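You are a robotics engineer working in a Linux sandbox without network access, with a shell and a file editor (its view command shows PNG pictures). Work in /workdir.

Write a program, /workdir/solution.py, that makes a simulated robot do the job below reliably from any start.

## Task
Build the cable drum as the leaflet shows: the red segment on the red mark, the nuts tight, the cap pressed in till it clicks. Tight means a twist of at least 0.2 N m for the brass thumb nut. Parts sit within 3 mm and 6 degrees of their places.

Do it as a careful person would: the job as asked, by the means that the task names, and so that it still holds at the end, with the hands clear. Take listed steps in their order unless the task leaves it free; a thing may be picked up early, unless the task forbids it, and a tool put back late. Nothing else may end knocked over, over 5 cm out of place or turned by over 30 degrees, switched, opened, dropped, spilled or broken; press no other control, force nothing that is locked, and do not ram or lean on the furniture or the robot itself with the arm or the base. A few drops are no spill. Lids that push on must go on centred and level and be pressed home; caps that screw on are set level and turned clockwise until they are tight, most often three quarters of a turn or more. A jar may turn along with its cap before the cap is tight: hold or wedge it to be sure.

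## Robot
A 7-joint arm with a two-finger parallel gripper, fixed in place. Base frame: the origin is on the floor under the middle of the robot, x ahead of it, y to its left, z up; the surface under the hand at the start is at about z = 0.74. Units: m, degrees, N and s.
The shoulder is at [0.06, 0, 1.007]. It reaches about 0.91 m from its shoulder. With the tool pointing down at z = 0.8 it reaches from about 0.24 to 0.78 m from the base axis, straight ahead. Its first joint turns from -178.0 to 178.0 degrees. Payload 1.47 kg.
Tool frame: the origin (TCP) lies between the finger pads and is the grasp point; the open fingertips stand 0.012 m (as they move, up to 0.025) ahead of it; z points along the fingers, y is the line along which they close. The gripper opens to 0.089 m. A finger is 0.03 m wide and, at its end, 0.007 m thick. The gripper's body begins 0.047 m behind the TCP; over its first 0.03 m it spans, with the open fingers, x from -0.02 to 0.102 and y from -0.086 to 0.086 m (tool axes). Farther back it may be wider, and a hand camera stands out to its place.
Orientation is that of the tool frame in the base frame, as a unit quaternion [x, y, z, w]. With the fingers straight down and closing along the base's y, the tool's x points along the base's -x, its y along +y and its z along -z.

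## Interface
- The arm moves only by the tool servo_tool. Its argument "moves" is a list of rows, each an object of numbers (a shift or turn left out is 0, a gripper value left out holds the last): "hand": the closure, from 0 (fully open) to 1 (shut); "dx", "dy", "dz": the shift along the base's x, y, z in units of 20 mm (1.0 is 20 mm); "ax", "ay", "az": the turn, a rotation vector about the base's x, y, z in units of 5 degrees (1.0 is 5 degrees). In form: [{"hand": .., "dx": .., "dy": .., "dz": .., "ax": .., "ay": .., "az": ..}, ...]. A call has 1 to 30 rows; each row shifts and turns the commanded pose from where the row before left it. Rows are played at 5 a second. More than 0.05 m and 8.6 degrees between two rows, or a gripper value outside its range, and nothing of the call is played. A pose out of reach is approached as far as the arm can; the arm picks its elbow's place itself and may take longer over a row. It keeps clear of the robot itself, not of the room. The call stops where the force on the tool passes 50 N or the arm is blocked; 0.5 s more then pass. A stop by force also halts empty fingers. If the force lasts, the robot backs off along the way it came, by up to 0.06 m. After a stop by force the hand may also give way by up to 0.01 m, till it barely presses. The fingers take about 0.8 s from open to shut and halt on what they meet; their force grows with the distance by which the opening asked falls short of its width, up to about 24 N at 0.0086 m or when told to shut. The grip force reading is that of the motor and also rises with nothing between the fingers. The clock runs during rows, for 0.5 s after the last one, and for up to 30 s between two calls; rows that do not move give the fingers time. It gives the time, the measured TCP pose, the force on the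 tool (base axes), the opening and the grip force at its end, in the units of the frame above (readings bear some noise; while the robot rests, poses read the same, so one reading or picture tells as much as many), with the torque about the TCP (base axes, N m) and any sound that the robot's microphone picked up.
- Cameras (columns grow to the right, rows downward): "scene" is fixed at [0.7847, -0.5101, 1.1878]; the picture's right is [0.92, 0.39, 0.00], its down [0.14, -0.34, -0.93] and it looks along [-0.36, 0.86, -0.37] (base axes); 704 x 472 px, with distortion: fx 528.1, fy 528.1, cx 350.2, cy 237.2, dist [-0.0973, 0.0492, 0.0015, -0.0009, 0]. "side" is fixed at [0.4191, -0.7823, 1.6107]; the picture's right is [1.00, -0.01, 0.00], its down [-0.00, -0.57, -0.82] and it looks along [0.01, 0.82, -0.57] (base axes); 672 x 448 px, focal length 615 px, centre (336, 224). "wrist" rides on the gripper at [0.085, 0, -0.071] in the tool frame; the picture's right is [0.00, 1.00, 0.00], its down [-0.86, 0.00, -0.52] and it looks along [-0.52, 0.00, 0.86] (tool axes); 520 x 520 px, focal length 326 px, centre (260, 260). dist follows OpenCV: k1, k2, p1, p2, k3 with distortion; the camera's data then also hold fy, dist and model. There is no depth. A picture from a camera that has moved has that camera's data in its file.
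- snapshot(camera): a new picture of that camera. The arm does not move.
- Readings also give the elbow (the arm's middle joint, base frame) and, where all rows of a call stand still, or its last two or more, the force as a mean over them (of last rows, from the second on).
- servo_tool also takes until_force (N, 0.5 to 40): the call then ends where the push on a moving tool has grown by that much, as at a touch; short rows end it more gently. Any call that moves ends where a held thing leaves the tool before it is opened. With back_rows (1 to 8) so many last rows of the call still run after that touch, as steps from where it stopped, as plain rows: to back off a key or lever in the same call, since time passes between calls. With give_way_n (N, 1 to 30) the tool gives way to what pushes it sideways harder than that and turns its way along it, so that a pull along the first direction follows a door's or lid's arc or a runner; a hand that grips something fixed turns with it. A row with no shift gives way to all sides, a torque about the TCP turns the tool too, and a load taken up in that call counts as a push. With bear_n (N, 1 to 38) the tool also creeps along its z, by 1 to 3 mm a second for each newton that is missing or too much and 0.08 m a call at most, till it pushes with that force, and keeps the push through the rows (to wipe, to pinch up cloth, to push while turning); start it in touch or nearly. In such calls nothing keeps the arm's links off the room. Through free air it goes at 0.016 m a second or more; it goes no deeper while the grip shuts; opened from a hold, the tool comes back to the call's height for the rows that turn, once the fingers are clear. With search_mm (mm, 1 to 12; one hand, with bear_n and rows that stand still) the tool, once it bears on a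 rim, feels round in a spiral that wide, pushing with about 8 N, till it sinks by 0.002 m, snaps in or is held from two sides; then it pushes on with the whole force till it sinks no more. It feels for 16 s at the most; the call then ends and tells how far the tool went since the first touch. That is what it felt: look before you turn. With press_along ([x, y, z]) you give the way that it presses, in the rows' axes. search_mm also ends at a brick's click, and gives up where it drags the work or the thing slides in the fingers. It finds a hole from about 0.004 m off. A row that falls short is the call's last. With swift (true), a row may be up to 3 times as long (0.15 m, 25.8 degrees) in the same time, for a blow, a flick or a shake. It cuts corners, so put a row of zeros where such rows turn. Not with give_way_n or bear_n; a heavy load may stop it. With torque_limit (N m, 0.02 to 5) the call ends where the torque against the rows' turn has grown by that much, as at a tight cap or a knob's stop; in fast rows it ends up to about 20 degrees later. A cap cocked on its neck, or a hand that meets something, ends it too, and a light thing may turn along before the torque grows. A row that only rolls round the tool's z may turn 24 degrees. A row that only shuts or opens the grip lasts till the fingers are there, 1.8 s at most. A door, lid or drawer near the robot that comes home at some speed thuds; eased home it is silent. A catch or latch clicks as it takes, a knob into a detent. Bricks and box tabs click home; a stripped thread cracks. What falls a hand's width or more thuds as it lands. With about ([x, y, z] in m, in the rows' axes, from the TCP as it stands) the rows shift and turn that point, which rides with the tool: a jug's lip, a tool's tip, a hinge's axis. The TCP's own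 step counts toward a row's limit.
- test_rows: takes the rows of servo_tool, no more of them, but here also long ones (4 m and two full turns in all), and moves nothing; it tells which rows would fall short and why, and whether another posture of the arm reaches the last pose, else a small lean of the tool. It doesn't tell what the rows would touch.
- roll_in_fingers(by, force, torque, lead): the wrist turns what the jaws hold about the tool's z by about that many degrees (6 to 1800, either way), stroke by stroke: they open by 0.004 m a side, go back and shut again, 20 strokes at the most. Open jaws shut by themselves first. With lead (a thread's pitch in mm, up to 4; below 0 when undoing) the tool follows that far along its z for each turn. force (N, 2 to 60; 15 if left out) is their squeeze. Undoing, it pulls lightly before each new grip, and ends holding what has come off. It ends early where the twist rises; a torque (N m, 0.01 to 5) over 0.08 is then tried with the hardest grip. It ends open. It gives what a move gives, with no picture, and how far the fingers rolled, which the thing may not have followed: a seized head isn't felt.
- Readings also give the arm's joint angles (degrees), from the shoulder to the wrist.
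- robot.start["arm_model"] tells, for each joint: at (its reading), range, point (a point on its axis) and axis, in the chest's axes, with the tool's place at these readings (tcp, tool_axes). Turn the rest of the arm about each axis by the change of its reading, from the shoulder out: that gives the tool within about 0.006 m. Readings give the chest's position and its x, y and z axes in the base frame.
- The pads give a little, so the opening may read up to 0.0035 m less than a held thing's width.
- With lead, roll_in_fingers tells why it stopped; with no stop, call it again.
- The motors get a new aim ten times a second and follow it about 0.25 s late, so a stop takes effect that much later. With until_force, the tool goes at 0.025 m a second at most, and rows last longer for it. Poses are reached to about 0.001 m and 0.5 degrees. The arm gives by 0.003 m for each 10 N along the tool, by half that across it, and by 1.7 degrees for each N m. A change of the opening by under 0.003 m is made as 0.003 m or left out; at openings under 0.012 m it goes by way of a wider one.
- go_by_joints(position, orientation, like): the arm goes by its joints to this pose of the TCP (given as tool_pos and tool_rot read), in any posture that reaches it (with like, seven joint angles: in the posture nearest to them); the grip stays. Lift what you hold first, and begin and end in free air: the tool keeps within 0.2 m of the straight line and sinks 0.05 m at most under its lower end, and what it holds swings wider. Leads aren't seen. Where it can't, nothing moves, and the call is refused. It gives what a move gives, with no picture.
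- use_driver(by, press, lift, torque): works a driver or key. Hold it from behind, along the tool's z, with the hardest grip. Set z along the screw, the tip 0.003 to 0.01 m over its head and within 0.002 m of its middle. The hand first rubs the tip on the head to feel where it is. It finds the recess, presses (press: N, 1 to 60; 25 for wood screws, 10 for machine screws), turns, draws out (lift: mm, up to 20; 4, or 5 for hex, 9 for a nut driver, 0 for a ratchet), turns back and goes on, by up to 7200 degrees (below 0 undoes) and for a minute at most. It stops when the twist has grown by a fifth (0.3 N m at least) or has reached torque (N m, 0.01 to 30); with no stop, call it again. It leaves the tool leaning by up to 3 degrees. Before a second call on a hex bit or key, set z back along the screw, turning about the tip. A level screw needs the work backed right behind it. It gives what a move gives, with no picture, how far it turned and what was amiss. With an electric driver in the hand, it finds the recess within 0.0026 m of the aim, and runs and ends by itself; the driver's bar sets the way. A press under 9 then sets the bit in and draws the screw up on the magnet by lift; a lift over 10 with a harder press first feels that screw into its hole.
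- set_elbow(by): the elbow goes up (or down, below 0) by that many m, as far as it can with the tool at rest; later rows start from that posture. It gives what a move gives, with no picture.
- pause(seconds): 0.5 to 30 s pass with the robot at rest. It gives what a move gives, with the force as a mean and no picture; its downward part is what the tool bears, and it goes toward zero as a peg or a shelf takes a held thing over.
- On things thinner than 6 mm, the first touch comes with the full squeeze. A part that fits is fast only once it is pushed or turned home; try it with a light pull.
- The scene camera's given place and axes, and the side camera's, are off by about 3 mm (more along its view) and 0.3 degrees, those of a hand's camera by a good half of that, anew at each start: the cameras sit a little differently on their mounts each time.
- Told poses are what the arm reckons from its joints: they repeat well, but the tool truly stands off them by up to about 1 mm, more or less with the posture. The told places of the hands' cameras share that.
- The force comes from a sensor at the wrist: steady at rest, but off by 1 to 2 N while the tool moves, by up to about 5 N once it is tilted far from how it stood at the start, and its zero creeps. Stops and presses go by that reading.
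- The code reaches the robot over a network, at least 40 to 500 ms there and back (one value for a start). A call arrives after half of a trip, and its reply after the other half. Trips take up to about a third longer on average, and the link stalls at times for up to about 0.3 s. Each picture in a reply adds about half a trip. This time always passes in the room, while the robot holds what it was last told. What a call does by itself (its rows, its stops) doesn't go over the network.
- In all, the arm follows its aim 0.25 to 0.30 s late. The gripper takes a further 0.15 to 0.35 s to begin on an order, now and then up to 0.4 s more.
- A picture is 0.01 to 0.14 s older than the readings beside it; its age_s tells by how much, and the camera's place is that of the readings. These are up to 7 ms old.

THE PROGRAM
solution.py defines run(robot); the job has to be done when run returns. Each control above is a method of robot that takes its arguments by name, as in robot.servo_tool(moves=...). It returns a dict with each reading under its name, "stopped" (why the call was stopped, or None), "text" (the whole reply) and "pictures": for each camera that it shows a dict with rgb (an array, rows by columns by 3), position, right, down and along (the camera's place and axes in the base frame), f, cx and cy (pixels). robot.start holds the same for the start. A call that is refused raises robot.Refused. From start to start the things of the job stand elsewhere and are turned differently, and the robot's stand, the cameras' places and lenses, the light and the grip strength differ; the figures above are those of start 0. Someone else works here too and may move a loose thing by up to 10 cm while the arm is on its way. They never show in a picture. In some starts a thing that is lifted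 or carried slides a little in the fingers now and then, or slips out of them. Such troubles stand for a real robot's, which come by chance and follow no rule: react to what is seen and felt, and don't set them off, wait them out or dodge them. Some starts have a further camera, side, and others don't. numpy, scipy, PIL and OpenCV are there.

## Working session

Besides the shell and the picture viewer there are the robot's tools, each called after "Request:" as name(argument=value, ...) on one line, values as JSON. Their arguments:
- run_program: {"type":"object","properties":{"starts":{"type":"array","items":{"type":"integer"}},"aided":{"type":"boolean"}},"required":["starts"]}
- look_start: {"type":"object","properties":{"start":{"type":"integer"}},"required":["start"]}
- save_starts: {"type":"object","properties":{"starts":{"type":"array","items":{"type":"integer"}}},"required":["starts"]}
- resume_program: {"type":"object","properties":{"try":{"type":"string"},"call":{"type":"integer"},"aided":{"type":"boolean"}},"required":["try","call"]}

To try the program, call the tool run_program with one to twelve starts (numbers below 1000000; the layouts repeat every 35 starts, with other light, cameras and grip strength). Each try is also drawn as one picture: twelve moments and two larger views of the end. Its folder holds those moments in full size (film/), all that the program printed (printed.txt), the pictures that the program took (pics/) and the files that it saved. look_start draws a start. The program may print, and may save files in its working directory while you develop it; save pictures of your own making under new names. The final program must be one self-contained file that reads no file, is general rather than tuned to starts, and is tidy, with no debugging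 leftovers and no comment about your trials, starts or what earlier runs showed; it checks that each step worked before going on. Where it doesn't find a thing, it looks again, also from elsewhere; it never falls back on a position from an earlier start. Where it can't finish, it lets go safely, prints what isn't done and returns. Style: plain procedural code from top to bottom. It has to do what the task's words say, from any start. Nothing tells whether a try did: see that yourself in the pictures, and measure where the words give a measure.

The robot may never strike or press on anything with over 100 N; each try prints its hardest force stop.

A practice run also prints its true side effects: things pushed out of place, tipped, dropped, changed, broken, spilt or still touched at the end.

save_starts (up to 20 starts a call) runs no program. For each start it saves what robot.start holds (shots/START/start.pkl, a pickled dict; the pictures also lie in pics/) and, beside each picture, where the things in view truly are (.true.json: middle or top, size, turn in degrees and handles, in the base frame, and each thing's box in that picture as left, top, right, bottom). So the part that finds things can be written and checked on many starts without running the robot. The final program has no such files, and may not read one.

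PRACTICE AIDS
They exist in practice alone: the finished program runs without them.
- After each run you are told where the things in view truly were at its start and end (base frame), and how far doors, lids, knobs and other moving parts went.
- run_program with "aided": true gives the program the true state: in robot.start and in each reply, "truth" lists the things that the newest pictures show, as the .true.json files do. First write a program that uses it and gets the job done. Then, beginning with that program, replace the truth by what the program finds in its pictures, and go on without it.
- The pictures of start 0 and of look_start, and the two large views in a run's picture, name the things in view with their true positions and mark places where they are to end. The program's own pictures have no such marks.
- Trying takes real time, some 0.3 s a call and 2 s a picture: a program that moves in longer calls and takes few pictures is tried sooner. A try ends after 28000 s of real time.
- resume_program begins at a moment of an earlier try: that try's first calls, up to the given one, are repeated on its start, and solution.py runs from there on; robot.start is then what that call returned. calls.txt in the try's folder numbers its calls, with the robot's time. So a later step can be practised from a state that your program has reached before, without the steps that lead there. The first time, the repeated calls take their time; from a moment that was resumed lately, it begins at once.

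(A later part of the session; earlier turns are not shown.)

```bash
cd /workdir && cat src/00_head.py src/01_debug.py src/10_geometry.py src/20_kit.py
```

```text
"""Builds the cable drum of the leaflet: rim segments, sleeves, top cheek, nuts, anchor pin and cap.

The hub and every part are found by fitting edge models to pictures of the wrist camera. Each part is gripped
with a hold that also suits its seat, or is first laid down a better way round; it is measured again in the
hand, lowered in by touch, and looked at in its seat. Poses are 4 x 4 matrices, lengths are in metres, and all
that is known so far is kept in one dict, the job (see run at the end).
"""
import functools
import itertools

import cv2
import numpy as np
from numpy.linalg import norm
from scipy import ndimage
from scipy.spatial.transform import Rotation

X, Y, Z = np.eye(3)
MM = 0.001


import pickle, time  #D
np.set_printoptions(precision=2, suppress=True, linewidth=200)  #D
LOG = {"file": None, "views": 0, "t": 0}  #D
def log(*words):  #D
    if LOG["file"]: print(f"{LOG['t']:.0f}", *words, file=LOG["file"], flush=True)  #D
def mm(step): return "[" + " ".join(f"{x * 1e3:.1f}" for x in step[:3]) + (" | " + " ".join(f"{x:.1f}" for x in np.degrees(step[3:])) if len(step) > 3 else "") + "]"  #D
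def where(job, frame):  #D
    f = inverse(job["kit"]) @ frame  #D
    return f"{mm(f[:3, 3])} tilt {angle_between(f[:3, 2], Z):.0f} yaw {np.degrees(np.arctan2(f[1, 0], f[0, 0])):.0f}"  #D
def log_call(job, name, arguments, r):  #D
    LOG["t"] = r["t"]; LOG["calls"] = LOG.get("calls", 0) + 1  #D
    extra = {k: v for k, v in r.items() if k not in ("t", "tool_pos", "tool_rot", "wrist_force", "torque", "opening", "grasp_force", "joint angles", "elbow", "text", "pictures", "truth", "chest position", "chest axes", "mean force", "joints allow a turn about the tool's z of") and v is not None and not k.startswith("stopped in")}  #D
    options = {k: v for k, v in arguments.items() if k not in ("moves", "orientation", "position", "like", "until_force")}  #D
    if extra.get("stopped"): extra["stopped"] = extra["stopped"].replace("stopped in ", "").split("; the commanded")[0].replace("the force on the tool changed by as much as was asked", "touch")  #D
    if extra or options or name != "servo_tool": log("      call", LOG["calls"], name.replace("servo_tool", ""), options or "", "F", r["wrist_force"], extra)  #D
def keep_view(job, reply, view):  #D
    LOG["truth"] = reply.get("truth")  #D
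    LOG["views"] += 1; LOG["calls"] = LOG.get("calls", 0) + 1; view["n"] = LOG["views"]  #D
    picture = dict(reply["pictures"]["wrist"]); picture["rgb"] = cv2.imencode(".png", picture["rgb"])[1]  #D
    state = {k: v for k, v in job.items() if k not in ("robot", "reading")}; state["reading"] = {k: v for k, v in job["reading"].items() if k not in ("pictures", "truth")}  #D
    with open("views.pkl", "ab") as f: pickle.dump((picture, state, reply.get("truth")), f)  #D
def true_thing(kind, frame):  #D
    things = LOG.get("truth"); things = things["things"] if isinstance(things, dict) else things  #D
    points = MODELS[kind]["edges"][:, :3]; middle = apply(frame, (points.min(0) + points.max(0)) / 2)  #D
    return middle, min([t for t in things or [] if t["name"] == NAMES[kind]], key=lambda t: norm(middle - t["centre"]), default=None)  #D
def off(kind, frame, axes=np.eye(3)):  #D
    middle, t = true_thing(kind, frame)  #D
    if t is None: return ""  #D
    miss, tilt = (t["centre"] - middle - Z * 0.0003) @ axes, angle_between(frame[:3, 2], Z)  #D
    fold = (lambda a: min(a, 180 - a)) if kind in ("red", "white", "sleeve") else (lambda a: a)  #D
    return f"TRUTH {mm(miss)} tilt {t['tilt']} vs {tilt:.0f}" if norm(miss) > 0.0025 or abs(fold(tilt) - fold(t["tilt"])) > 3 else ""  #D
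def show_hold(hold): return f"w{hold['width'] * 1e3:.0f} t{hold['tilt']} c{hold['cost']:.1f} g{hold['gaps'][0] * 1e3:.0f}" + (f" tip{np.degrees(turn_vector(hold['tip'][:3, :3])).round()}" if hold['tip'][:3, :3].trace() < 2.999 else "")  #D
# ---------------------------------------------------------------- poses and solids

def turn(vector):
    """Rotation matrix of a rotation vector in radians."""
    return cv2.Rodrigues(np.asarray(vector, float))[0]


def turn_vector(rotation):
    return Rotation.from_matrix(rotation).as_rotvec()


def about(axis, degrees):
    return turn(np.asarray(axis, float) * np.radians(degrees))


def pose(position=(0, 0, 0), rotation=None):
    result = np.eye(4)
    result[:3, 3] = position
    if rotation is not None:
        result[:3, :3] = rotation
    return result


def inverse(frame):
    return pose(-frame[:3, :3].T @ frame[:3, 3], frame[:3, :3].T)


def apply(frame, points):
    return np.asarray(points) @ frame[:3, :3].T + frame[:3, 3]


def shifted(frame, shift):
    return pose(frame[:3, 3] + shift, frame[:3, :3])


def nudged(frame, step):
    """The frame shifted by step[:3] and turned about its own origin by step[3:], both in the parent's axes."""
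    return pose(frame[:3, 3] + step[:3], turn(step[3:6]) @ frame[:3, :3])


def difference(goal, frame):
    """The step that nudges frame onto goal."""
    return np.r_[goal[:3, 3] - frame[:3, 3], turn_vector(goal[:3, :3] @ frame[:3, :3].T)]


def unit(vector):
    return np.asarray(vector, float) / max(norm(vector), 1e-12)


def angle_between(first, second):
    return np.degrees(np.arccos(np.clip(unit(first) @ unit(second), -1, 1)))


def swing(source, target):
    """The shortest rotation that takes one direction to another."""
    axis = np.cross(source, target)
    if norm(axis) < 1e-9:
        axis = np.cross(source, X if abs(source[0]) < 0.9 else Y)
    return about(unit(axis), angle_between(source, target))


def leanings(rings):
    """Rotations that lean the z axis by each (tilt, count) toward that many bearings."""
    return [about(Z, 360 * k / count) @ about(X, tilt) for tilt, count in rings for k in range(count)]


def bearing_of(frame):
    """The compass direction of a frame's x axis, in degrees."""
    return np.degrees(np.arctan2(frame[1, 0], frame[0, 0]))


def polar(radius, degrees, z=0.0):
    return np.array([radius * np.cos(np.radians(degrees)), radius * np.sin(np.radians(degrees)), z])


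def disc(radius, low, high, at=(0, 0)):
    return "disc", (radius,), (high - low) / 2, pose((at[0], at[1], (low + high) / 2))


def box(xs, ys, zs, frame=np.eye(4)):
    low, high = np.sort([xs, ys, zs]).T
    half = (high - low) / 2
    return "box", tuple(half[:2]), half[2], frame @ pose((low + high) / 2)


def arc(inner, outer, half_angle, half_height, at):
    """A ring sector that is symmetric about its y axis."""
    return "arc", (outer, inner, np.radians(half_angle)), half_height, pose(at)


def placed(solids, frame):
    return [(shape, size, height, frame @ own) for shape, size, height, own in solids]


def flat_distance(shape, size, x, y):
    """Signed distance to the cross-section of a solid."""
    if shape == "box":
        dx, dy = abs(x) - size[0], abs(y) - size[1]
        return np.hypot(np.maximum(dx, 0), np.maximum(dy, 0)) + np.minimum(np.maximum(dx, dy), 0)
    radius = np.hypot(x, y)
    if shape == "disc":
        return radius - size[0]
    beyond_end = abs(x) * np.cos(size[2]) - y * np.sin(size[2])
    return np.maximum(np.maximum(radius - size[0], size[1] - radius), beyond_end)


def distance(solid, points):
    """Signed distance from points to a solid."""
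    shape, size, height, frame = solid
    local = (points - frame[:3, 3]) @ frame[:3, :3]
    flat, tall = flat_distance(shape, size, local[..., 0], local[..., 1]), abs(local[..., 2]) - height
    return np.hypot(np.maximum(flat, 0), np.maximum(tall, 0)) + np.minimum(np.maximum(flat, tall), 0)


def hidden(points, eye, solids, grow):
    """Which of the points the solids, grown by a margin, hide from the eye."""
    result = np.zeros(len(points), bool)
    if not len(points):
        return result
    centre = points.mean(0)
    spread, sight = norm(points - centre, axis=1).max(), eye - centre
    for shape, size, height, frame in solids:
        offset = frame[:3, 3] - centre
        aside = offset - sight * min(max(offset @ sight / (sight @ sight), 0), 1)
        if (aside @ aside) ** 0.5 > spread + sum(size[:2]) + height + grow:
            continue
        start = (points - frame[:3, 3]) @ frame[:3, :3]
        ray = (eye - frame[:3, 3]) @ frame[:3, :3] - start + 1e-12
        enter, leave = np.zeros(len(points)), np.ones(len(points))
        for axis, half in enumerate((*size, height)) if shape == "box" else [(2, height)]:
            first, second = (-half - grow - start[:, axis]) / ray[:, axis], (half + grow - start[:, axis]) / ray[:, axis]
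            enter, leave = np.maximum(enter, np.minimum(first, second)), np.minimum(leave, np.maximum(first, second))
        if shape != "box":
            square = ray[:, 0] ** 2 + ray[:, 1] ** 2
            middle = -(start[:, 0] * ray[:, 0] + start[:, 1] * ray[:, 1]) / square
            reach = middle ** 2 - (start[:, 0] ** 2 + start[:, 1] ** 2 - (size[0] + grow) ** 2) / square
            reach = np.sqrt(np.maximum(reach, 0))
            enter, leave = np.maximum(enter, middle - reach), np.minimum(leave, middle + reach)
        hit = leave > enter
        if shape == "arc" and hit.any():
            along = enter[hit, None] + (leave - enter)[hit, None] * np.linspace(0, 1, 14) ** 2
            x, y = start[hit, :1] + along * ray[hit, :1], start[hit, 1:2] + along * ray[hit, 1:2]
            hit[hit] = (flat_distance(shape, size, x, y) < grow).any(1)
        result |= hit
    return result


# ---------------------------------------------------------------- edges of models

def rim(radius, z, at=(0, 0), span=(0, 360), step=0.002):
    """Samples of a circular edge: one row of point and tangent each."""
    count = max(12, int(radius * np.radians(span[1] - span[0]) / step))
    angles = np.radians(span[0] + (span[1] - span[0]) * (np.arange(count) + 0.5) / count)
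    cos, sin, one = np.cos(angles), np.sin(angles), np.ones(count)
    return np.c_[at[0] + radius * cos, at[1] + radius * sin, z * one, -sin, cos, 0 * one]


def line(*corners, step=0.002):
    """Samples of the straight edges that join the corners."""
    rows = []
    for start, end in zip(np.array(corners[:-1], float), np.array(corners[1:], float)):
        count = max(2, int(norm(end - start) / step))
        points = start + (end - start) * ((np.arange(count) + 0.5) / count)[:, None]
        rows.append(np.c_[points, np.tile(unit(end - start), (count, 1))])
    return np.vstack(rows)


def wall(radius, low, high, at=(0, 0), step=0.002):
    """Samples of a cylinder's axis with its radius; the two outlines follow from the eye's place."""
    heights = line((*at[:2], low), (*at[:2], high), step=step)[:, :3]
    return np.c_[heights, np.full(len(heights), radius)]


def model(solids, edges, walls=(), pieces=()):
    """A shape: its solids, its sharp edges, its round walls, and corner points of its coloured convex pieces."""
    return {"solids": solids, "edges": np.vstack(edges), "walls": np.vstack([np.zeros((0, 4)), *walls]), "pieces": pieces}


def outline(shape, frame, eye):
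    """Points and tangents, in the model's own axes, of the edges that face the eye."""
    eye = apply(inverse(frame), eye)
    centres, radii = shape["walls"][:, :3], shape["walls"][:, 3:]
    toward = (eye - centres) * [1, 1, 0]
    away = norm(toward, axis=1, keepdims=True) + 1e-9
    cos = np.minimum(radii / away, 1)
    across = np.cross(toward, Z) / away * np.sqrt(1 - cos ** 2) * radii
    centres = centres + toward / away * cos * radii
    sides = np.vstack([centres + across, centres - across])[np.tile(cos[:, 0] < 0.6, 2)]
    edges = np.vstack([shape["edges"], np.c_[sides, np.tile(Z, (len(sides), 1))]])
    edges = edges[~hidden(edges[:, :3], eye, shape["solids"], -0.0001)]
    return edges[:, :3], edges[:, 3:]


# ---------------------------------------------------------------- the kit
# The kit frame lies on the drum's axis at the top of the parts board; its -y points at the red mark.

TABLE_HEIGHT, TABLE_TOP, TABLE_FRONT = 0.74, -0.013, -0.2
HUB_TOP, PIN_TOP, STUD_TOP, TUBE_TOP = 0.035, 0.049, 0.081, 0.0895
RIM_RADIUS, STUD_RADIUS = 0.083, 0.054
RIM_TOP = HUB_TOP + 0.024
CHEEK_TOP = RIM_TOP + 0.005
RED_SLOT, WHITE_SLOTS, STUD_ANGLES = 270, (90, 30, 150, 330, 210), (120, 0, 240)
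STUDS = [polar(STUD_RADIUS, angle) for angle in STUD_ANGLES]
PINS = [polar(RIM_RADIUS, slot + side) for slot in (RED_SLOT, *WHITE_SLOTS) for side in (-18, 18)]
ANCHOR = polar(RIM_RADIUS, RED_SLOT)

HUB = model(
    [disc(0.1, 0, HUB_TOP), disc(0.0159, HUB_TOP, TUBE_TOP)]
    + [disc(0.003, HUB_TOP, PIN_TOP, at) for at in PINS] + [disc(0.004, HUB_TOP, STUD_TOP, at) for at in STUDS],
    [rim(0.0998, HUB_TOP, step=0.004), rim(0.0159, TUBE_TOP), rim(0.01355, TUBE_TOP),
     line((0, -0.0706, HUB_TOP), (0.0112, -0.045, HUB_TOP), (-0.0112, -0.045, HUB_TOP), (0, -0.0706, HUB_TOP)),
     line(*[(x, y, HUB_TOP) for x, y in ((-0.0122, -0.099), (-0.0122, -0.0948), (0.0122, -0.0948), (0.0122, -0.099))])]
    + [rim(0.0021, PIN_TOP, at) for at in PINS] + [rim(0.0031, STUD_TOP, at) for at in STUDS],
    [wall(0.0159, HUB_TOP, TUBE_TOP - 0.002, step=0.003)]
    + [wall(0.003, HUB_TOP + 0.002, PIN_TOP - 0.003, at) for at in PINS]
    + [wall(0.004, HUB_TOP + 0.002, STUD_TOP - 0.003, at) for at in STUDS])

BOARD = box((-0.38, 0.38), (-0.165, 0.105), (TABLE_TOP - 0.02, 0))
TABLE = box((-0.585, 0.585), (TABLE_FRONT, 0.3), (TABLE_TOP - 0.04, TABLE_TOP))
PEGS = [disc(0.003, 0, 0.008, (x, -0.138)) for x in (-0.1, -0.048, 0.004, 0.065, 0.125, 0.185)]
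PIN_BLOCK = box((0.322, 0.348), (-0.151, -0.125), (0, 0.028))
LABEL = box((-0.167, -0.089), (0.078, 0.1), (-0.002, 0))
LEAFLET_PLACE, LEAFLET_SLOPE = pose((0, 0.115, TABLE_TOP)), pose(rotation=about(X, -27))
LEAFLET_CORNERS = [(-0.21, 0, 0), (-0.21, 0, 0.297), (0.21, 0, 0.297), (0.21, 0, 0), (-0.21, 0, 0)]
LEAFLET = model([box((-0.218, 0.218), (0, 0.03), (0, 0.305), LEAFLET_SLOPE), box((-0.224, 0.224), (0, 0.2), (0, 0.004))],
                [line(*apply(LEAFLET_SLOPE, LEAFLET_CORNERS), step=0.01)])
WALLS = [box((-1, 1), (0.3, 0.5), (-1, 2)), box((-0.8, -0.6), (-1, 1), (-1, 2))]
CHEEK_REST = pose((0.255, 0, 0.013))
CHEEK_STAND = [disc(0.04, 0, 0.008, CHEEK_REST[:2, 3]), disc(0.0125, 0.008, 0.012, CHEEK_REST[:2, 3])]
FURNITURE = [BOARD, TABLE, PIN_BLOCK, *CHEEK_STAND, *PEGS, *WALLS]
ROBOT_FOOT = [box((-0.2, 0.2), (-0.2, 0.2), (0, 0.745)), disc(0.085, 0.7, 1.06, (0.06, 0))]


def segment_model(holes):
    """A rim segment about the middle of its bolt circle, bulging toward +y."""
    centre = np.array([0, -RIM_RADIUS, 0])
    radii, half_angle, faces = (0.072, 0.094), 29.4, (-0.012, 0.012)
    ends = (90 - half_angle, 90 + half_angle)
    edges = [rim(radius, z, centre, ends, 0.003) for radius in radii for z in faces]
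    for end in ends:
        corners = [centre + polar(radii[r], end, faces[z]) for r, z in ((0, 0), (0, 1), (1, 1), (1, 0), (0, 0))]
        edges.append(line(*corners, step=0.003))
    edges += [rim(0.0033, z, centre + polar(RIM_RADIUS, 90 + hole), step=0.001) for hole in holes for z in faces]
    cuts = np.array([[centre + polar(radius, angle, z) for radius in radii for z in faces] for angle in np.linspace(*ends, 6)])
    return model([arc(*radii, half_angle, 0.012, centre)], edges, pieces=np.concatenate([cuts[:-1], cuts[1:]], 1))


def round_model(*profile, bore=0.0):
    """A turned part from its profile of (radius, height) in mm, bottom first, with a bore through it."""
    profile = np.array(profile) * MM
    edges = [rim(*point, step=0.0015) for point in profile]
    edges += [rim(bore * MM, z, step=0.0006) for z in profile[[0, -1], 1] if bore]
    steps = [(lower[0], upper[0], lower[1], upper[1]) for lower, upper in zip(profile, profile[1:]) if upper[1] > lower[1]]
    walls = [wall(radius, low, high, step=0.0015) for radius, other, low, high in steps if radius == other]
    pieces = [np.vstack([rim(radius, low, step=0.003), rim(other, high, step=0.003)])[:, :3]
              for radius, other, low, high in steps if radius > 0.005]
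    return model([disc(min(radius, other), low, high) for radius, other, low, high in steps], edges, walls, pieces)


MODELS = {
    "red": segment_model((-18, 0, 18)),
    "white": segment_model((-18, 18)),
    "sleeve": round_model((7.95, -11.9), (7.95, 11.9), bore=4.5),
    "nut": round_model((8, -8), (8, -2.1), (12.75, -2.1), (12.75, 8.1), bore=4),
    "pin": round_model((2.2, -33.3), (3, -32.1), (3, -7.8), (9, -7.8), (9, 6.5), (8, 7.5)),
    "cap": round_model((11.7, -15), (13.2, -13), (13.2, -5), (16, -5), (16, 3.5), (14.5, 5)),
    "cheek": model(
        [disc(0.1, -0.005, 0), disc(0.0228, 0, 0.015)],
        [rim(0.0997, 0, step=0.004), rim(0.0228, 0.015), rim(0.0167, 0.015)]
        + [rim(radius, 0, ANCHOR) for radius in (0.0037, 0.00935, 0.01295)] + [rim(0.0048, 0, at) for at in STUDS],
        [wall(0.0228, 0, 0.015)]),
}
SEGMENTS, ROUND = ("red", "white"), ("sleeve", "nut", "pin", "cap")
NAMES = {"red": "red rim segment", "white": "white rim segment", "sleeve": "spacer sleeve", "cheek": "top drum cheek",
         "nut": "brass thumb nut", "pin": "anchor pin", "cap": "shaft cap"}
COUNTS = {"red": 1, "white": 5, "sleeve": 3, "cheek": 1, "nut": 3, "pin": 1, "cap": 1}
HUES = {"red": 20, "white": 122, "sleeve": 122, "nut": -88, "pin": -108, "cap": -30, "cheek": 122}


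# ---------------------------------------------------------------- the hand

OPEN = 0.0887


def fingertip(opening):
    """How far the fingertips stand ahead of the TCP."""
    return np.sqrt(0.055 ** 2 - (opening / 2 - 0.009) ** 2) - 0.0299


def finger_solids(opening):
    """Pad plate, rib, knuckle and link of both fingers in the tool frame."""
    tip = fingertip(opening)
    pieces = ((0.015, 0, 0.007, 0, 0.039), (0.006, 0.004, 0.014, 0.0095, 0.04),
              (0.014, 0.003, 0.019, 0.038, 0.07), (0.01, 0.015, 0.034, 0.048, 0.072), (0.01, 0.03, 0.05, 0.06, 0.085))
    return [box((-x, x), (side * (opening / 2 + inner), side * (opening / 2 + outer)), (tip - back, tip - front))
            for x, inner, outer, front, back in pieces for side in (-1, 1)]


HAND_BODY = [box((-0.024, 0.026), (-0.052, 0.052), (-0.08, -0.047)), box((-0.04, 0.04), (-0.052, 0.052), (-0.15, -0.08)),
             box((-0.066, -0.04), (-0.025, 0.025), (-0.135, -0.078)), box((0.07, 0.106), (-0.016, 0.016), (-0.1, -0.058))]


def skin(solid, step):
    """Points spread over the surface of a solid."""
    shape, size, height, frame = solid
    if shape == "box":
        axes = [np.linspace(-half, half, int(2 * half / step) + 2) for half in (*size, height)]
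        grid = np.stack(np.meshgrid(*axes), -1).reshape(-1, 3)
        return apply(frame, grid[np.isclose(abs(grid), (*size, height)).any(1)])
    radii, span = (size[:2], 90 + np.degrees(size[2]) * np.array([-1, 1])) if shape == "arc" else (size, (0, 360))
    levels = np.linspace(-height, height, int(2 * height / step) + 2)
    return apply(frame, np.vstack([rim(radius, z, span=span, step=step)[:, :3] for radius in radii for z in levels]))


def spheres_on(solids, step, room):
    """Points over solids, each with the room it wants around it."""
    points = np.vstack([np.zeros((0, 3))] + [skin(solid, step) for solid in solids])
    return np.c_[points, np.full(len(points), room)]


@functools.lru_cache(64)
def hand_spheres(opening):
    """The hand in the tool frame, as points with the room that they want."""
    fingers = finger_solids(opening)
    return np.vstack([spheres_on(fingers[:4], 0.005, 0.0008), spheres_on(fingers[4:], 0.009, 0.002),
                      spheres_on(HAND_BODY, 0.018, 0.005)])
```

```bash
cd /workdir && cat src/30_arm.py src/40_seeing.py
```

```text
# ---------------------------------------------------------------- the arm

def arm_sizes(start):
    """The shoulder's place and the (forward, up) extent of upper arm, forearm and wrist with all joints at zero."""
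    told, undo, points = start["arm_model"], np.eye(4), []
    for point, axis, reading in zip(told["point"], told["axis"], told["at"]):
        points.append(apply(undo, point))
        undo = undo @ pose(point, about(unit(axis), -reading)) @ pose(-np.array(point))
    links = np.diff([points[0], points[3], points[5], apply(undo, told["tcp"])], axis=0)[:, ::2]
    return {"shoulder": points[0] + start["chest position"], "links": links}


def solve_arm(job, tools):
    """Elbow-up joint angles for tool poses, the reach left to spare, and spheres around wrist and forearm."""
    upper, fore, hand = job["arm"]["links"]
    long_upper, long_fore = norm(upper), norm(fore)
    position, tool_x, tool_y, tool_z = (np.asarray(tools)[:, None, :3, k] for k in (3, 0, 1, 2))

    def chain(roll):
        offset = tool_x * np.cos(roll)[..., None] - tool_y * np.sin(roll)[..., None]
        wrist = position - hand[1] * tool_z + hand[0] * offset
        x, y, z = np.moveaxis(wrist - job["arm"]["shoulder"], -1, 0)
        span = np.sqrt(x * x + y * y + z * z)
        bend = np.arccos(np.clip((span ** 2 - long_upper ** 2 - long_fore ** 2) / (2 * long_upper * long_fore), -1, 1))
        rise = np.arctan2(np.hypot(x, y), z) - np.arctan2(long_fore * np.sin(bend), long_upper + long_fore * np.cos(bend))
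        first, pitch = np.arctan2(y, x), rise + bend - np.arctan2(*fore)
        second = rise - np.arctan2(*upper)
        forearm = np.stack([np.sin(pitch) * np.cos(first), np.sin(pitch) * np.sin(first), np.cos(pitch)], -1)
        side = np.stack([-np.sin(first), np.cos(first), 0 * first], -1)
        hinge = np.cross(offset, tool_z)
        fifth = np.arctan2((np.cross(side, hinge) * forearm).sum(-1), (side * hinge).sum(-1))
        sixth = np.arctan2((np.cross(hinge, forearm) * tool_z).sum(-1), (forearm * tool_z).sum(-1))
        joints = np.stack([first, second, 0 * first, pitch - second, fifth, sixth, roll + 0 * first], -1)
        return (hinge * forearm).sum(-1), joints, long_upper + long_fore - span, wrist, forearm

    rolls = np.radians(np.arange(-180, 181, 10.0))
    skew, joints = chain(rolls[None])[:2]
    crossing = skew[:, :-1] * skew[:, 1:] <= 0
    best = np.where(crossing, abs(joints[:, :-1, 4]), 9).argmin(1)
    before, after = skew[np.arange(len(best)), best], skew[np.arange(len(best)), best + 1]
    roll = rolls[best] + np.radians(10) * np.clip(before / (before - after + 1e-12), 0, 1)
    _, joints, spare, wrist, forearm = chain(roll[:, None])
    centres = [position - back * tool_z for back in (0.16, 0.2, 0.25)]
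    centres += [wrist - back * forearm for back in (0, 0.08, 0.16, 0.24)]
    return np.degrees(joints[:, 0]), spare[:, 0], np.concatenate(centres, 1)


def strain(joints, spare):
    """A cost of arm postures that is infinite where the arm cannot work."""
    fourth, fifth, sixth, seventh = joints[:, 3], abs(joints[:, 4]), joints[:, 5], abs(joints[:, 6])
    possible = (spare > 0.005) & (fourth < 168) & (fifth < 120) & (sixth > -60) & (sixth < 128) & (seventh < 155)
    cost = (np.maximum(0.03 - spare, 0) * 60 + np.maximum(seventh - 100, 0) / 40 + np.maximum(fifth - 60, 0) / 60
            + np.maximum(fourth - 135, 0) / 10 + np.maximum(20 - sixth, 0) / 60)
    return np.where(possible, cost, np.inf)


def shunning(job, tools):
    """A cost of tool poses that are like those at which something went wrong before."""
    cost = np.zeros(len(tools))
    for other in job["shunned"]:
        near = norm(tools[:, :3, 3] - other[:3, 3], axis=1) < 0.06
        cost += 4 * (near & (tools[:, :3, 2] @ other[:3, 2] > 0.93) & (tools[:, :3, 0] @ other[:3, 0] > 0.8))
    return cost


def obstacles(job, without=None):
    """Every known solid in the base frame but one part."""
    solids = ROBOT_FOOT + placed(FURNITURE + HUB["solids"], job["kit"]) + placed(LEAFLET["solids"], job["leaflet"])
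    for part in job["parts"]:
        if part is not without and part is not job["held"]:
            solids += placed(MODELS[part["kind"]]["solids"], part["pose"])
    return solids


def clearance(tools, spheres, arm, solids):
    """For each tool pose, how much more room than it wants the hand and the arm have, up to 1 cm."""
    tools = np.asarray(tools)
    points = np.concatenate([spheres[:, :3] @ tools[:, :3, :3].transpose(0, 2, 1) + tools[:, None, :3, 3], arm], 1)
    radii = np.tile(np.r_[spheres[:, 3], np.full(arm.shape[1], 0.055)], len(tools))
    owner = np.repeat(np.arange(len(tools)), points.shape[1])
    points = points.reshape(-1, 3)
    low, high = (points - radii[:, None] - 0.01).T.copy(), (points + radii[:, None] + 0.01).T.copy()
    result = np.full(len(tools), 0.01)
    for solid in solids:
        shape, size, height, frame = solid
        extent = abs(frame[:3, :3]) @ [size[0], size[1] if shape == "box" else size[0], height]
        near = np.flatnonzero(low[2] < frame[2, 3] + extent[2])
        for axis in (0, 1):
            near = near[(low[axis, near] < frame[axis, 3] + extent[axis]) & (high[axis, near] > frame[axis, 3] - extent[axis])]
        np.minimum.at(result, owner[near], distance(solid, points[near]) - radii[near])
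    return result


def rate_poses(job, tools, spheres, solids):
    """The cost of putting the hand at each of the poses; infinite where it is out of reach or has no room."""
    tools = np.asarray(tools)
    joints, spare, arm = solve_arm(job, tools)
    cost = strain(joints, spare)
    usable = np.flatnonzero(np.isfinite(cost))
    for first in range(0, len(usable), 100):
        batch = usable[first:first + 100]
        room = clearance(tools[batch], spheres, arm[batch], solids)
        cost[batch] += np.where(room < 0, np.inf, np.maximum(0.003 - room, 0) * 300)
    return cost


# ---------------------------------------------------------------- moving

def command(job, name, **arguments):
    """Calls a control of the robot and keeps its readings; a refused call counts as a stop on the spot."""
    try:
        reply = getattr(job["robot"], name)(**arguments)
    except job["robot"].Refused:
        reply = dict(job["reading"], stopped="refused", heard=None)
    job["reading"] = reply
    job["clicked"] |= any(sound in str(reply.get("heard")) for sound in ("click", "snap"))
    job["slipped"] |= "left the tool" in str(reply.get("stopped"))
    log_call(job, name, arguments, reply)  #D
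    return reply


def tool_pose(job):
    return pose(job["reading"]["tool_pos"], Rotation.from_quat(job["reading"]["tool_rot"]).as_matrix())


def tool_rotation(heading, tilt):
    """Fingers down with the camera toward the heading; a positive tilt raises the camera."""
    return about(Z, heading) @ about(Y, -tilt) @ about(X, 180)


def roll_between(start, goal):
    """The turn about the tool's z, in degrees, that is left once the tool points the goal's way."""
    left = (swing(start[:3, 2], goal[:3, 2]) @ start[:3, :3]).T @ goal[:3, :3]
    return np.degrees(np.arctan2(left[1, 0], left[0, 0]))


def sweep(start, goal, step, angle_step=6.0, roll=None):
    """Poses along the straight way from start to goal, with a given roll about the tool's z if it matters."""
    roll = roll_between(start, goal) if roll is None else roll
    tilt, shift = turn_vector(swing(start[:3, 2], goal[:3, 2])), goal[:3, 3] - start[:3, 3]
    count = int(max(norm(shift) / step, np.hypot(roll, np.degrees(norm(tilt))) / angle_step)) + 1
    return [pose(start[:3, 3] + share * shift, turn(share * tilt) @ start[:3, :3] @ about(Z, share * roll))
            for share in np.arange(1, count + 1) / count]


def rows_along(start, poses):
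    """The rows of servo_tool that lead from a start through the poses."""
    steps = [difference(after, before) for before, after in zip([start, *poses], poses)]
    return [dict(zip(("dx", "dy", "dz", "ax", "ay", "az"), map(float, np.r_[step[:3] / 0.02, np.degrees(step[3:]) / 5])))
            for step in steps]


def follow(job, poses, rest=1, **options):
    """Plays a list of poses; tells whether the arm got through them unstopped."""
    for first in range(0, len(poses), 26):
        rows = rows_along(tool_pose(job), poses[first:first + 26])
        if command(job, "servo_tool", moves=rows + [{}] * rest, **options)["stopped"]:
            return False
    return True


def glide(job, goal, step=0.02, rest=1, **options):
    """Goes straight to a pose; tells whether the arm got there unstopped."""
    return follow(job, sweep(tool_pose(job), goal, step), rest, **options)


def set_hand(job, opening):
    command(job, "servo_tool", moves=[{"hand": float(np.clip(1 - opening / OPEN, 0, 1))}])


def moving_spheres(job):
    """The hand as it stands with what it carries."""
    load = placed(MODELS[job["held"]["kind"]]["solids"], job["grip"]) if job["held"] else []
    return np.vstack([hand_spheres(round(job["reading"]["opening"], 3)), spheres_on(load, 0.006, 0.001)])


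def raised(job, tool, height):
    """The pose lifted to at least a height over the board, and drawn in where the arm would be stretched."""
    tool = shifted(tool, Z * max(job["kit"][2, 3] + height - tool[2, 3], 0))
    inward = unit((job["arm"]["shoulder"] - tool[:3, 3]) * [1, 1, 0])
    return shifted(tool, inward * 1.1 * max(0.012 - solve_arm(job, [tool])[1][0], 0)) if height > 0 else tool


def edge_distance(job, tool):
    """How far behind the table's front edge the held part is with the hand at a pose."""
    return (inverse(job["kit"]) @ tool @ job["grip"])[1, 3] - TABLE_FRONT


def over_board(job, tool, margin=0.065):
    """The pose drawn back, so that what the hand carries is at least a margin behind the table's front edge."""
    return shifted(tool, job["kit"][:3, 1] * max(margin - edge_distance(job, tool), 0)) if job["held"] else tool


def leave_edge(job):
    """Brings a part that was picked up near the table's front edge in over the board, as far as there is room."""
    start, spheres, solids = tool_pose(job), moving_spheres(job), obstacles(job)
    margins = [margin for margin in (0.12, 0.1, 0.08, 0.06) if margin > edge_distance(job, start) + 0.03]
    for margin, rise in sorted(itertools.product(margins, (0, 0.012, 0.024)), key=lambda way: 2 * way[1] - way[0]):
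        above = shifted(start, Z * rise)
        inward = sweep(above, over_board(job, shifted(above, Z * 0.012), margin), 0.01)
        if np.isfinite(rate_poses(job, inward, spheres + [0, 0, 0, 0.004], solids)).all():
            follow(job, sweep(start, above, 0.012) + inward)
            return


def find_route(job, goal):
    """The lowest free way to the goal: up, across, with the wrist turning within its range, and down."""
    start, solids = tool_pose(job), obstacles(job)
    spheres = moving_spheres(job)
    joints, _, arm = solve_arm(job, [start, goal])
    wanted_room = min(0.008, clearance([start, goal], spheres, arm, solids).min() - 0.001)
    wrist_turn = joints[1, 6] - job["reading"]["joint angles"][6]
    front = apply(job["kit"], (0, -0.1, 0))
    short = norm((goal - start)[:2, 3]) < 0.03
    for detour, height in itertools.product((False, True), (0, 0.08, 0.1, 0.125, 0.15, 0.18, 0.22, 0.27, 0.33)[not short:]):
        first, last = (raised(job, over_board(job, end) if height and not detour else end, height) for end in (start, goal))
        roll = roll_between(first, last)
        roll += 360 * round((wrist_turn - roll) / 360)
        across = sweep(first, last, 0.025, 7.0, roll)
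        if detour:
            bulge = (front - across[len(across) // 2][:3, 3]) * [1, 1, 0]
            across = sweep(first, last, 0.025 / (1 + 3 * norm(bulge) / (norm(last[:3, 3] - first[:3, 3]) + 0.02)), 7.0, roll)
            across = [shifted(step, bulge * np.sin(np.pi * (k + 1) / len(across))) for k, step in enumerate(across)]
        way = sweep(start, first, 0.02) + across + sweep(last, goal, 0.02)
        joints, spare, arm = solve_arm(job, way)
        if spare.min() < 0.002 or joints[:, 3].max() > 172 or joints[:, 5].max() > 135:
            continue
        room = clearance(way, spheres, arm, solids)
        ends = np.minimum(*(norm(np.array(way)[:, :3, 3] - end[:3, 3], axis=1) for end in (start, goal)))
        if (room >= np.minimum(wanted_room + ends * 0.1, 0.008)).all():
            return way
    return None


def change_posture(job, goal):
    """Goes by joints, well above the bench, to the elbow-up posture over the goal."""
    above = raised(job, goal, 0.3)
    glide(job, raised(job, tool_pose(job), 0.3))
    like = [float(angle) for angle in solve_arm(job, [above])[0][0]]
    orientation = Rotation.from_matrix(above[:3, :3]).as_quat().tolist()
    command(job, "go_by_joints", position=above[:3, 3].tolist(), orientation=orientation, like=like)


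def posture_has_drifted(job):
    now, wanted = np.array(job["reading"]["joint angles"]), solve_arm(job, [tool_pose(job)])[0][0]
    return abs(now[2]) > 70 or abs(now[4] - wanted[4]) > 50 or abs(now[6] - wanted[6]) > 50


def has_dropped(job):
    return job["held"] is not None and (job["slipped"] or job["reading"]["opening"] < 0.003)


def travel(job, goal):
    """Takes the hand to a pose in free air; tells whether it arrived."""
    for attempt in range(3):
        if attempt or (not job["held"] and posture_has_drifted(job)):
            change_posture(job, goal)
        way = find_route(job, goal)
        if way and follow(job, way):
            error = difference(goal, tool_pose(job))
            if norm(error[:3]) < 0.004 and norm(error[3:]) < 0.03:
                return True
        log("   travel failed", way is not None, mm(difference(goal, tool_pose(job))), job["reading"]["joint angles"], solve_arm(job, [goal])[0][0].round())  #D
        if has_dropped(job):
            return False
    job["shunned"].append(goal)
    return False


# ---------------------------------------------------------------- pictures

def camera_pose(picture):
    axes = Rotation.from_matrix(np.c_[picture["right"], picture["down"], picture["along"]]).as_matrix()
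    return pose(picture["position"], axes)


def stress_colour(levels):
    """Scales up colour against brightness, so that outlines count for more than shadows and highlights."""
    return 3 * levels - 2 * levels.mean(-1, keepdims=True)


def make_view(job, picture):
    """A picture made ready for measuring: its camera, the hand in it, and maps of its edges and colours."""
    image, centre = picture["rgb"].astype(np.float32), np.array([picture["cx"], picture["cy"]]) - 0.5
    if picture.get("dist") is not None:
        matrix = np.array([[picture["f"], 0, centre[0]], [0, picture.get("fy", picture["f"]), centre[1]], [0, 0, 1]])
        square = matrix.copy()
        square[1, 1] = picture["f"]
        image = cv2.undistort(image, matrix, np.array(picture["dist"], float), None, square)
    levels = stress_colour(np.log(cv2.GaussianBlur(image, (0, 0), 0.9) + 20))
    dx, dy = (cv2.Sobel(levels, cv2.CV_32F, *order, scale=0.125) for order in ((1, 0), (0, 1)))
    power = (dx * dx + dy * dy).mean(2)
    grain = np.dstack([(dx * dx - dy * dy).mean(2), 2 * (dx * dy).mean(2)]) / (power + 0.04 ** 2)[..., None]
    smooth = cv2.GaussianBlur(image, (0, 0), 1)
    tool = tool_pose(job)
    return {"image": image, "grain": grain, "glare": np.clip((smooth.max(2) - 235) / 15, 0, 1), "tints": {},
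            "chroma": np.log(smooth[..., ::2] + 4) - np.log(smooth[..., 1:2] + 4), "focal": picture["f"], "centre": centre,
            "told": camera_pose(picture), "camera": camera_pose(picture) @ job["mount"],
            "tool": tool, "hand": placed(finger_solids(job["reading"]["opening"]) + HAND_BODY[:1], tool)}


def take_view(job):
    reply = job["robot"].snapshot(camera="wrist"); view = make_view(job, reply["pictures"]["wrist"]); keep_view(job, reply, view); return view  #D
    return make_view(job, job["robot"].snapshot(camera="wrist")["pictures"]["wrist"])


def project(view, points):
    """The pixels at which a view shows points."""
    local = (points - view["camera"][:3, 3]) @ view["camera"][:3, :3]
    return local[..., :2] / np.maximum(local[..., 2:], 1e-3) * view["focal"] + view["centre"]


def sample(image, pixels):
    """Values of an image at a two-dimensional array of pixels; zero outside it."""
    return cv2.remap(image, pixels.astype(np.float32), None, cv2.INTER_LINEAR)


def in_sight(view, points, blockers):
    """Which points lie in the picture with neither the hand nor any of the solids before them."""
    pixels, eye = project(view, points), view["camera"][:3, 3]
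    inside = (pixels > 4).all(1) & (pixels < np.array(view["image"].shape[1::-1]) - 5).all(1)
    inside[inside] = ~hidden(points[inside], eye, view["hand"], 0.0012) & ~hidden(points[inside], eye, blockers, -0.001)
    return inside


def silhouettes(view, point_sets):
    """A mask of the picture that covers the convex hull of each set of points."""
    mask = np.zeros(view["image"].shape[:2], np.uint8)
    for points in point_sets:
        cv2.fillConvexPoly(mask, cv2.convexHull(np.clip(project(view, points), -2000, 2000).astype(np.int32)), 1)
    return mask


def tint(job, view, kind):
    """How much each pixel has the colour of a kind of part, judged against the colour of the wood."""
    hue = HUES[kind]
    if hue not in view["tints"]:
        red, blue = np.moveaxis(view["chroma"] - job["wood"], -1, 0)
        off = (np.degrees(np.arctan2(blue, red)) - hue + 180) % 360 - 180
        match = np.clip(np.hypot(red, blue) / 0.1 - 0.6, 0, 1) * np.exp(-(off / 32) ** 4)
        if hue == HUES["white"]:
            discs = [solid for solid in obstacles(job) if solid[0] == "disc" and solid[1][0] > 0.099]
            on_disc = silhouettes(view, [skin(solid, 0.02) for solid in discs])
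            match *= np.where(on_disc, np.clip(view["image"].mean(2) / job["wood level"] * 2.5 - 1.9, 0, 1), 1)
        view["tints"][hue] = np.maximum(match, 0.7 * view["glare"]).astype(np.float32)
    return view["tints"][hue]


def measure_wood(job, views):
    """Takes the colour and the brightness of the board as the standard for this light."""
    spots, values = apply(job["kit"], np.mgrid[-0.37:0.37:0.005, -0.16:0.1:0.005, 0:1].reshape(3, -1).T), []
    for view in views:
        columns, rows = project(view, spots[in_sight(view, spots, obstacles(job))]).astype(int).T
        values.append(np.c_[view["chroma"][rows, columns], view["image"][rows, columns].mean(1)])
    *job["wood"], job["wood level"] = np.median(np.vstack(values), 0)


def edge_agreement(view, grain, points, tangents):
    """How well the picture shows edges that run along the tangents at the points."""
    pixels = project(view, points)
    x, y = np.moveaxis(project(view, points + tangents * 1e-4) - pixels, -1, 0)
    found = sample(grain, pixels)
    return (found[..., 0] * (y * y - x * x) - found[..., 1] * 2 * x * y) / (x * x + y * y + 1e-9)


# ---------------------------------------------------------------- fitting models to pictures

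def seen_edges(view, shape, frame, blockers):
    """Points and tangents, in the base frame, of a model's edges that a view can show."""
    points, tangents = outline(shape, frame, view["camera"][:3, 3])
    points, tangents = apply(frame, points), tangents @ frame[:3, :3].T
    keep = in_sight(view, points, blockers)
    return points[keep], tangents[keep]


def match_edges(view, shape, frame, blockers, reach):
    """For each edge sample in sight: its miss in pixels, a weight, the point, and the miss's gradient in space."""
    points, tangents = seen_edges(view, shape, frame, blockers)
    if not len(points):
        return np.zeros(0), np.zeros(0), points, points
    pixels = project(view, points)
    along = project(view, points + tangents * 1e-4) - pixels
    along /= norm(along, axis=1, keepdims=True) + 1e-12
    normals, steps = along[:, ::-1] * [1, -1], np.arange(-reach - 1.5, reach + 1.6, 0.5)
    across = steps[:, None] * normals[:, None]
    profile = sum(sample(view["image"], (pixels + side * along)[:, None] + across) for side in (-1, 0, 1)) / 3
    slope = profile[:, 4:] + profile[:, 3:-1] - profile[:, 1:-3] - profile[:, :-4]
    slope = np.sqrt((stress_colour(slope / (profile.mean(1, keepdims=True) + 30)) ** 2).mean(2))
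    middle, steps, rows = slope[:, 1:-1], steps[3:-3], np.arange(len(points))
    peaks = middle * ((middle >= slope[:, :-2]) & (middle > slope[:, 2:]))
    best = (np.minimum(peaks, 0.5 + 0.1 * peaks) * np.exp(-0.5 * (steps / reach) ** 2)).argmax(1)
    before, top, after = (slope[rows, best + k] for k in range(3))
    misses = steps[best] + np.clip(0.25 * (before - after) / np.minimum(before - 2 * top + after, -1e-6), -0.5, 0.5)
    gradients = np.stack([((project(view, points + axis * 1e-5) - pixels) * normals).sum(1) for axis in (X, Y, Z)], 1) / 1e-5
    return misses, np.clip(peaks[rows, best] / 0.3 - 0.15, 0, 1), points, gradients


def robust_step(misses, weights, rates, stiffness, pull, reach):
    """The step that best explains the misses, held by springs toward a given step."""
    step = np.zeros(rates.shape[1])
    for scale in (reach, reach / 2, reach / 3, reach / 4):
        trust = weights / (1 + ((misses - rates @ step) / scale) ** 2)
        step = np.linalg.solve(rates.T @ (rates * trust[:, None]) + stiffness, rates.T @ (trust * misses) + stiffness @ pull)
    return step


def fit(views, shape, frame, blockers, reaches, slack, axes=np.eye(3)):
    """Moves a model's pose onto the edges in the views; slack is how far it may be off along and about the axes."""
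    guess, springs = frame, np.kron(np.eye(2), axes) * 2 / slack
    for reach in reaches:
        matches = [match_edges(view, shape, frame, blockers, reach) for view in views]
        misses, weights, points, gradients = map(np.concatenate, zip(*matches))
        rates = np.c_[gradients, np.cross(points - frame[:3, 3], gradients)]
        frame = nudged(frame, robust_step(misses, weights, rates, springs @ springs.T, difference(guess, frame), reach))
    return frame


def edge_quality(views, shape, frame, blockers):
    """The share of a model's edges in sight that the views confirm."""
    total, count = 0, 20
    for view in views:
        points, tangents = seen_edges(view, shape, frame, blockers)
        if len(points):
            total += edge_agreement(view, view["grain"], points[:, None], tangents[:, None]).sum()
            count += len(points)
    return total / count


def exactness(views, shape, frame, blockers):
    """The share of a model's edges in sight that lie within about a pixel of an edge in the views."""
    misses, weights = np.hstack([match_edges(view, shape, frame, blockers, 3)[:2] for view in views])
    return weights @ np.exp(-misses ** 2) / (len(misses) + 5)


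def calibrate(job, views):
    """Finds the hub's pose and the way the wrist camera sits on its mount from views of the hub."""
    stiffness = np.diag(4 / np.square([0.02, 0.02, 3e-4, 2e-5, 2e-5, 0.1] + [0.004] * 3 + [0.01] * 3 + [1e-4] * 3 * len(views)))
    offsets = np.zeros((len(views), 3))
    for reach in (12, 9, 7, 5, 4, 3, 2, 2):
        blocks = []
        for index, view in enumerate(views):
            view["camera"] = camera = shifted(view["told"] @ job["mount"], offsets[index])
            misses, weights, points, gradients = match_edges(view, HUB, job["kit"], [], reach)
            by_kit = np.c_[gradients, np.cross(points - job["kit"][:3, 3], gradients)]
            by_mount = np.c_[-gradients @ camera[:3, :3], np.cross(gradients, points - camera[:3, 3]) @ camera[:3, :3]]
            blocks.append(np.c_[misses, weights, by_kit, by_mount, np.kron(np.eye(len(views))[index], -gradients)])
        table, pull = np.vstack(blocks), np.r_[np.zeros(6), difference(np.eye(4), job["mount"]), -offsets.ravel()]
        pull[2] = TABLE_HEIGHT - TABLE_TOP - job["kit"][2, 3]
        step = robust_step(table[:, 0], table[:, 1], table[:, 2:], stiffness, pull, reach)
        job["kit"], job["mount"] = nudged(job["kit"], step[:6]), job["mount"] @ nudged(np.eye(4), step[6:12])
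        offsets += step[12:].reshape(-1, 3)
    quality = edge_quality(views, HUB, job["kit"], [])
    for view in views:
        view["camera"] = view["told"] @ job["mount"]
    return quality


# ---------------------------------------------------------------- looking

LOOKING = [tool_rotation(heading, tilt) for heading in range(0, 360, 15) for tilt in (-10, 0, 12, 25, 38, 50, 60)]


def viewpoint(job, target, away, wish, heading=None, without=None):
    """A free pose whose camera sees the target from a distance, as nearly as can be from the wished direction."""
    sight = job["camera_on_tool"][:3, :3] @ unit((0, -0.1, 1))
    tools = []
    for rotation, extra in itertools.product(LOOKING, (1, 1.25)):
        tools.append(pose(target - rotation @ (sight * away * extra + job["camera_on_tool"][:3, 3]), rotation))
    tools, now = np.array(tools), tool_pose(job)
    heading = now[:3, 0] if heading is None else heading
    cost = np.array([angle_between(-tool[:3, :3] @ sight, wish) / 12 + angle_between(tool[:3, 0], heading) / 90
                     for tool in tools])
    cost += np.tile([0, 1], len(LOOKING)) + strain(*solve_arm(job, tools)[:2]) + shunning(job, tools)
    spheres, solids = moving_spheres(job) + [0, 0, 0, 0.008], obstacles(job)
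    blockers = obstacles(job, without)
    for index in np.argsort(cost)[:80]:
        eye = (tools[index] @ job["camera_on_tool"])[:3, 3]
        if np.isfinite(cost[index] + rate_poses(job, tools[[index]], spheres, solids)[0]):
            if without is None or not hidden(target[None], eye, blockers, -0.004)[0]:
                return tools[index]
    return None


def look(job, target, away, wish=Z, heading=None, without=None):
    """Goes to look at a point; gives a list of the one view, or an empty list if it cannot be had."""
    goal = viewpoint(job, target, away, wish, heading, without)
    return [take_view(job)] if goal is not None and travel(job, goal) else []
```

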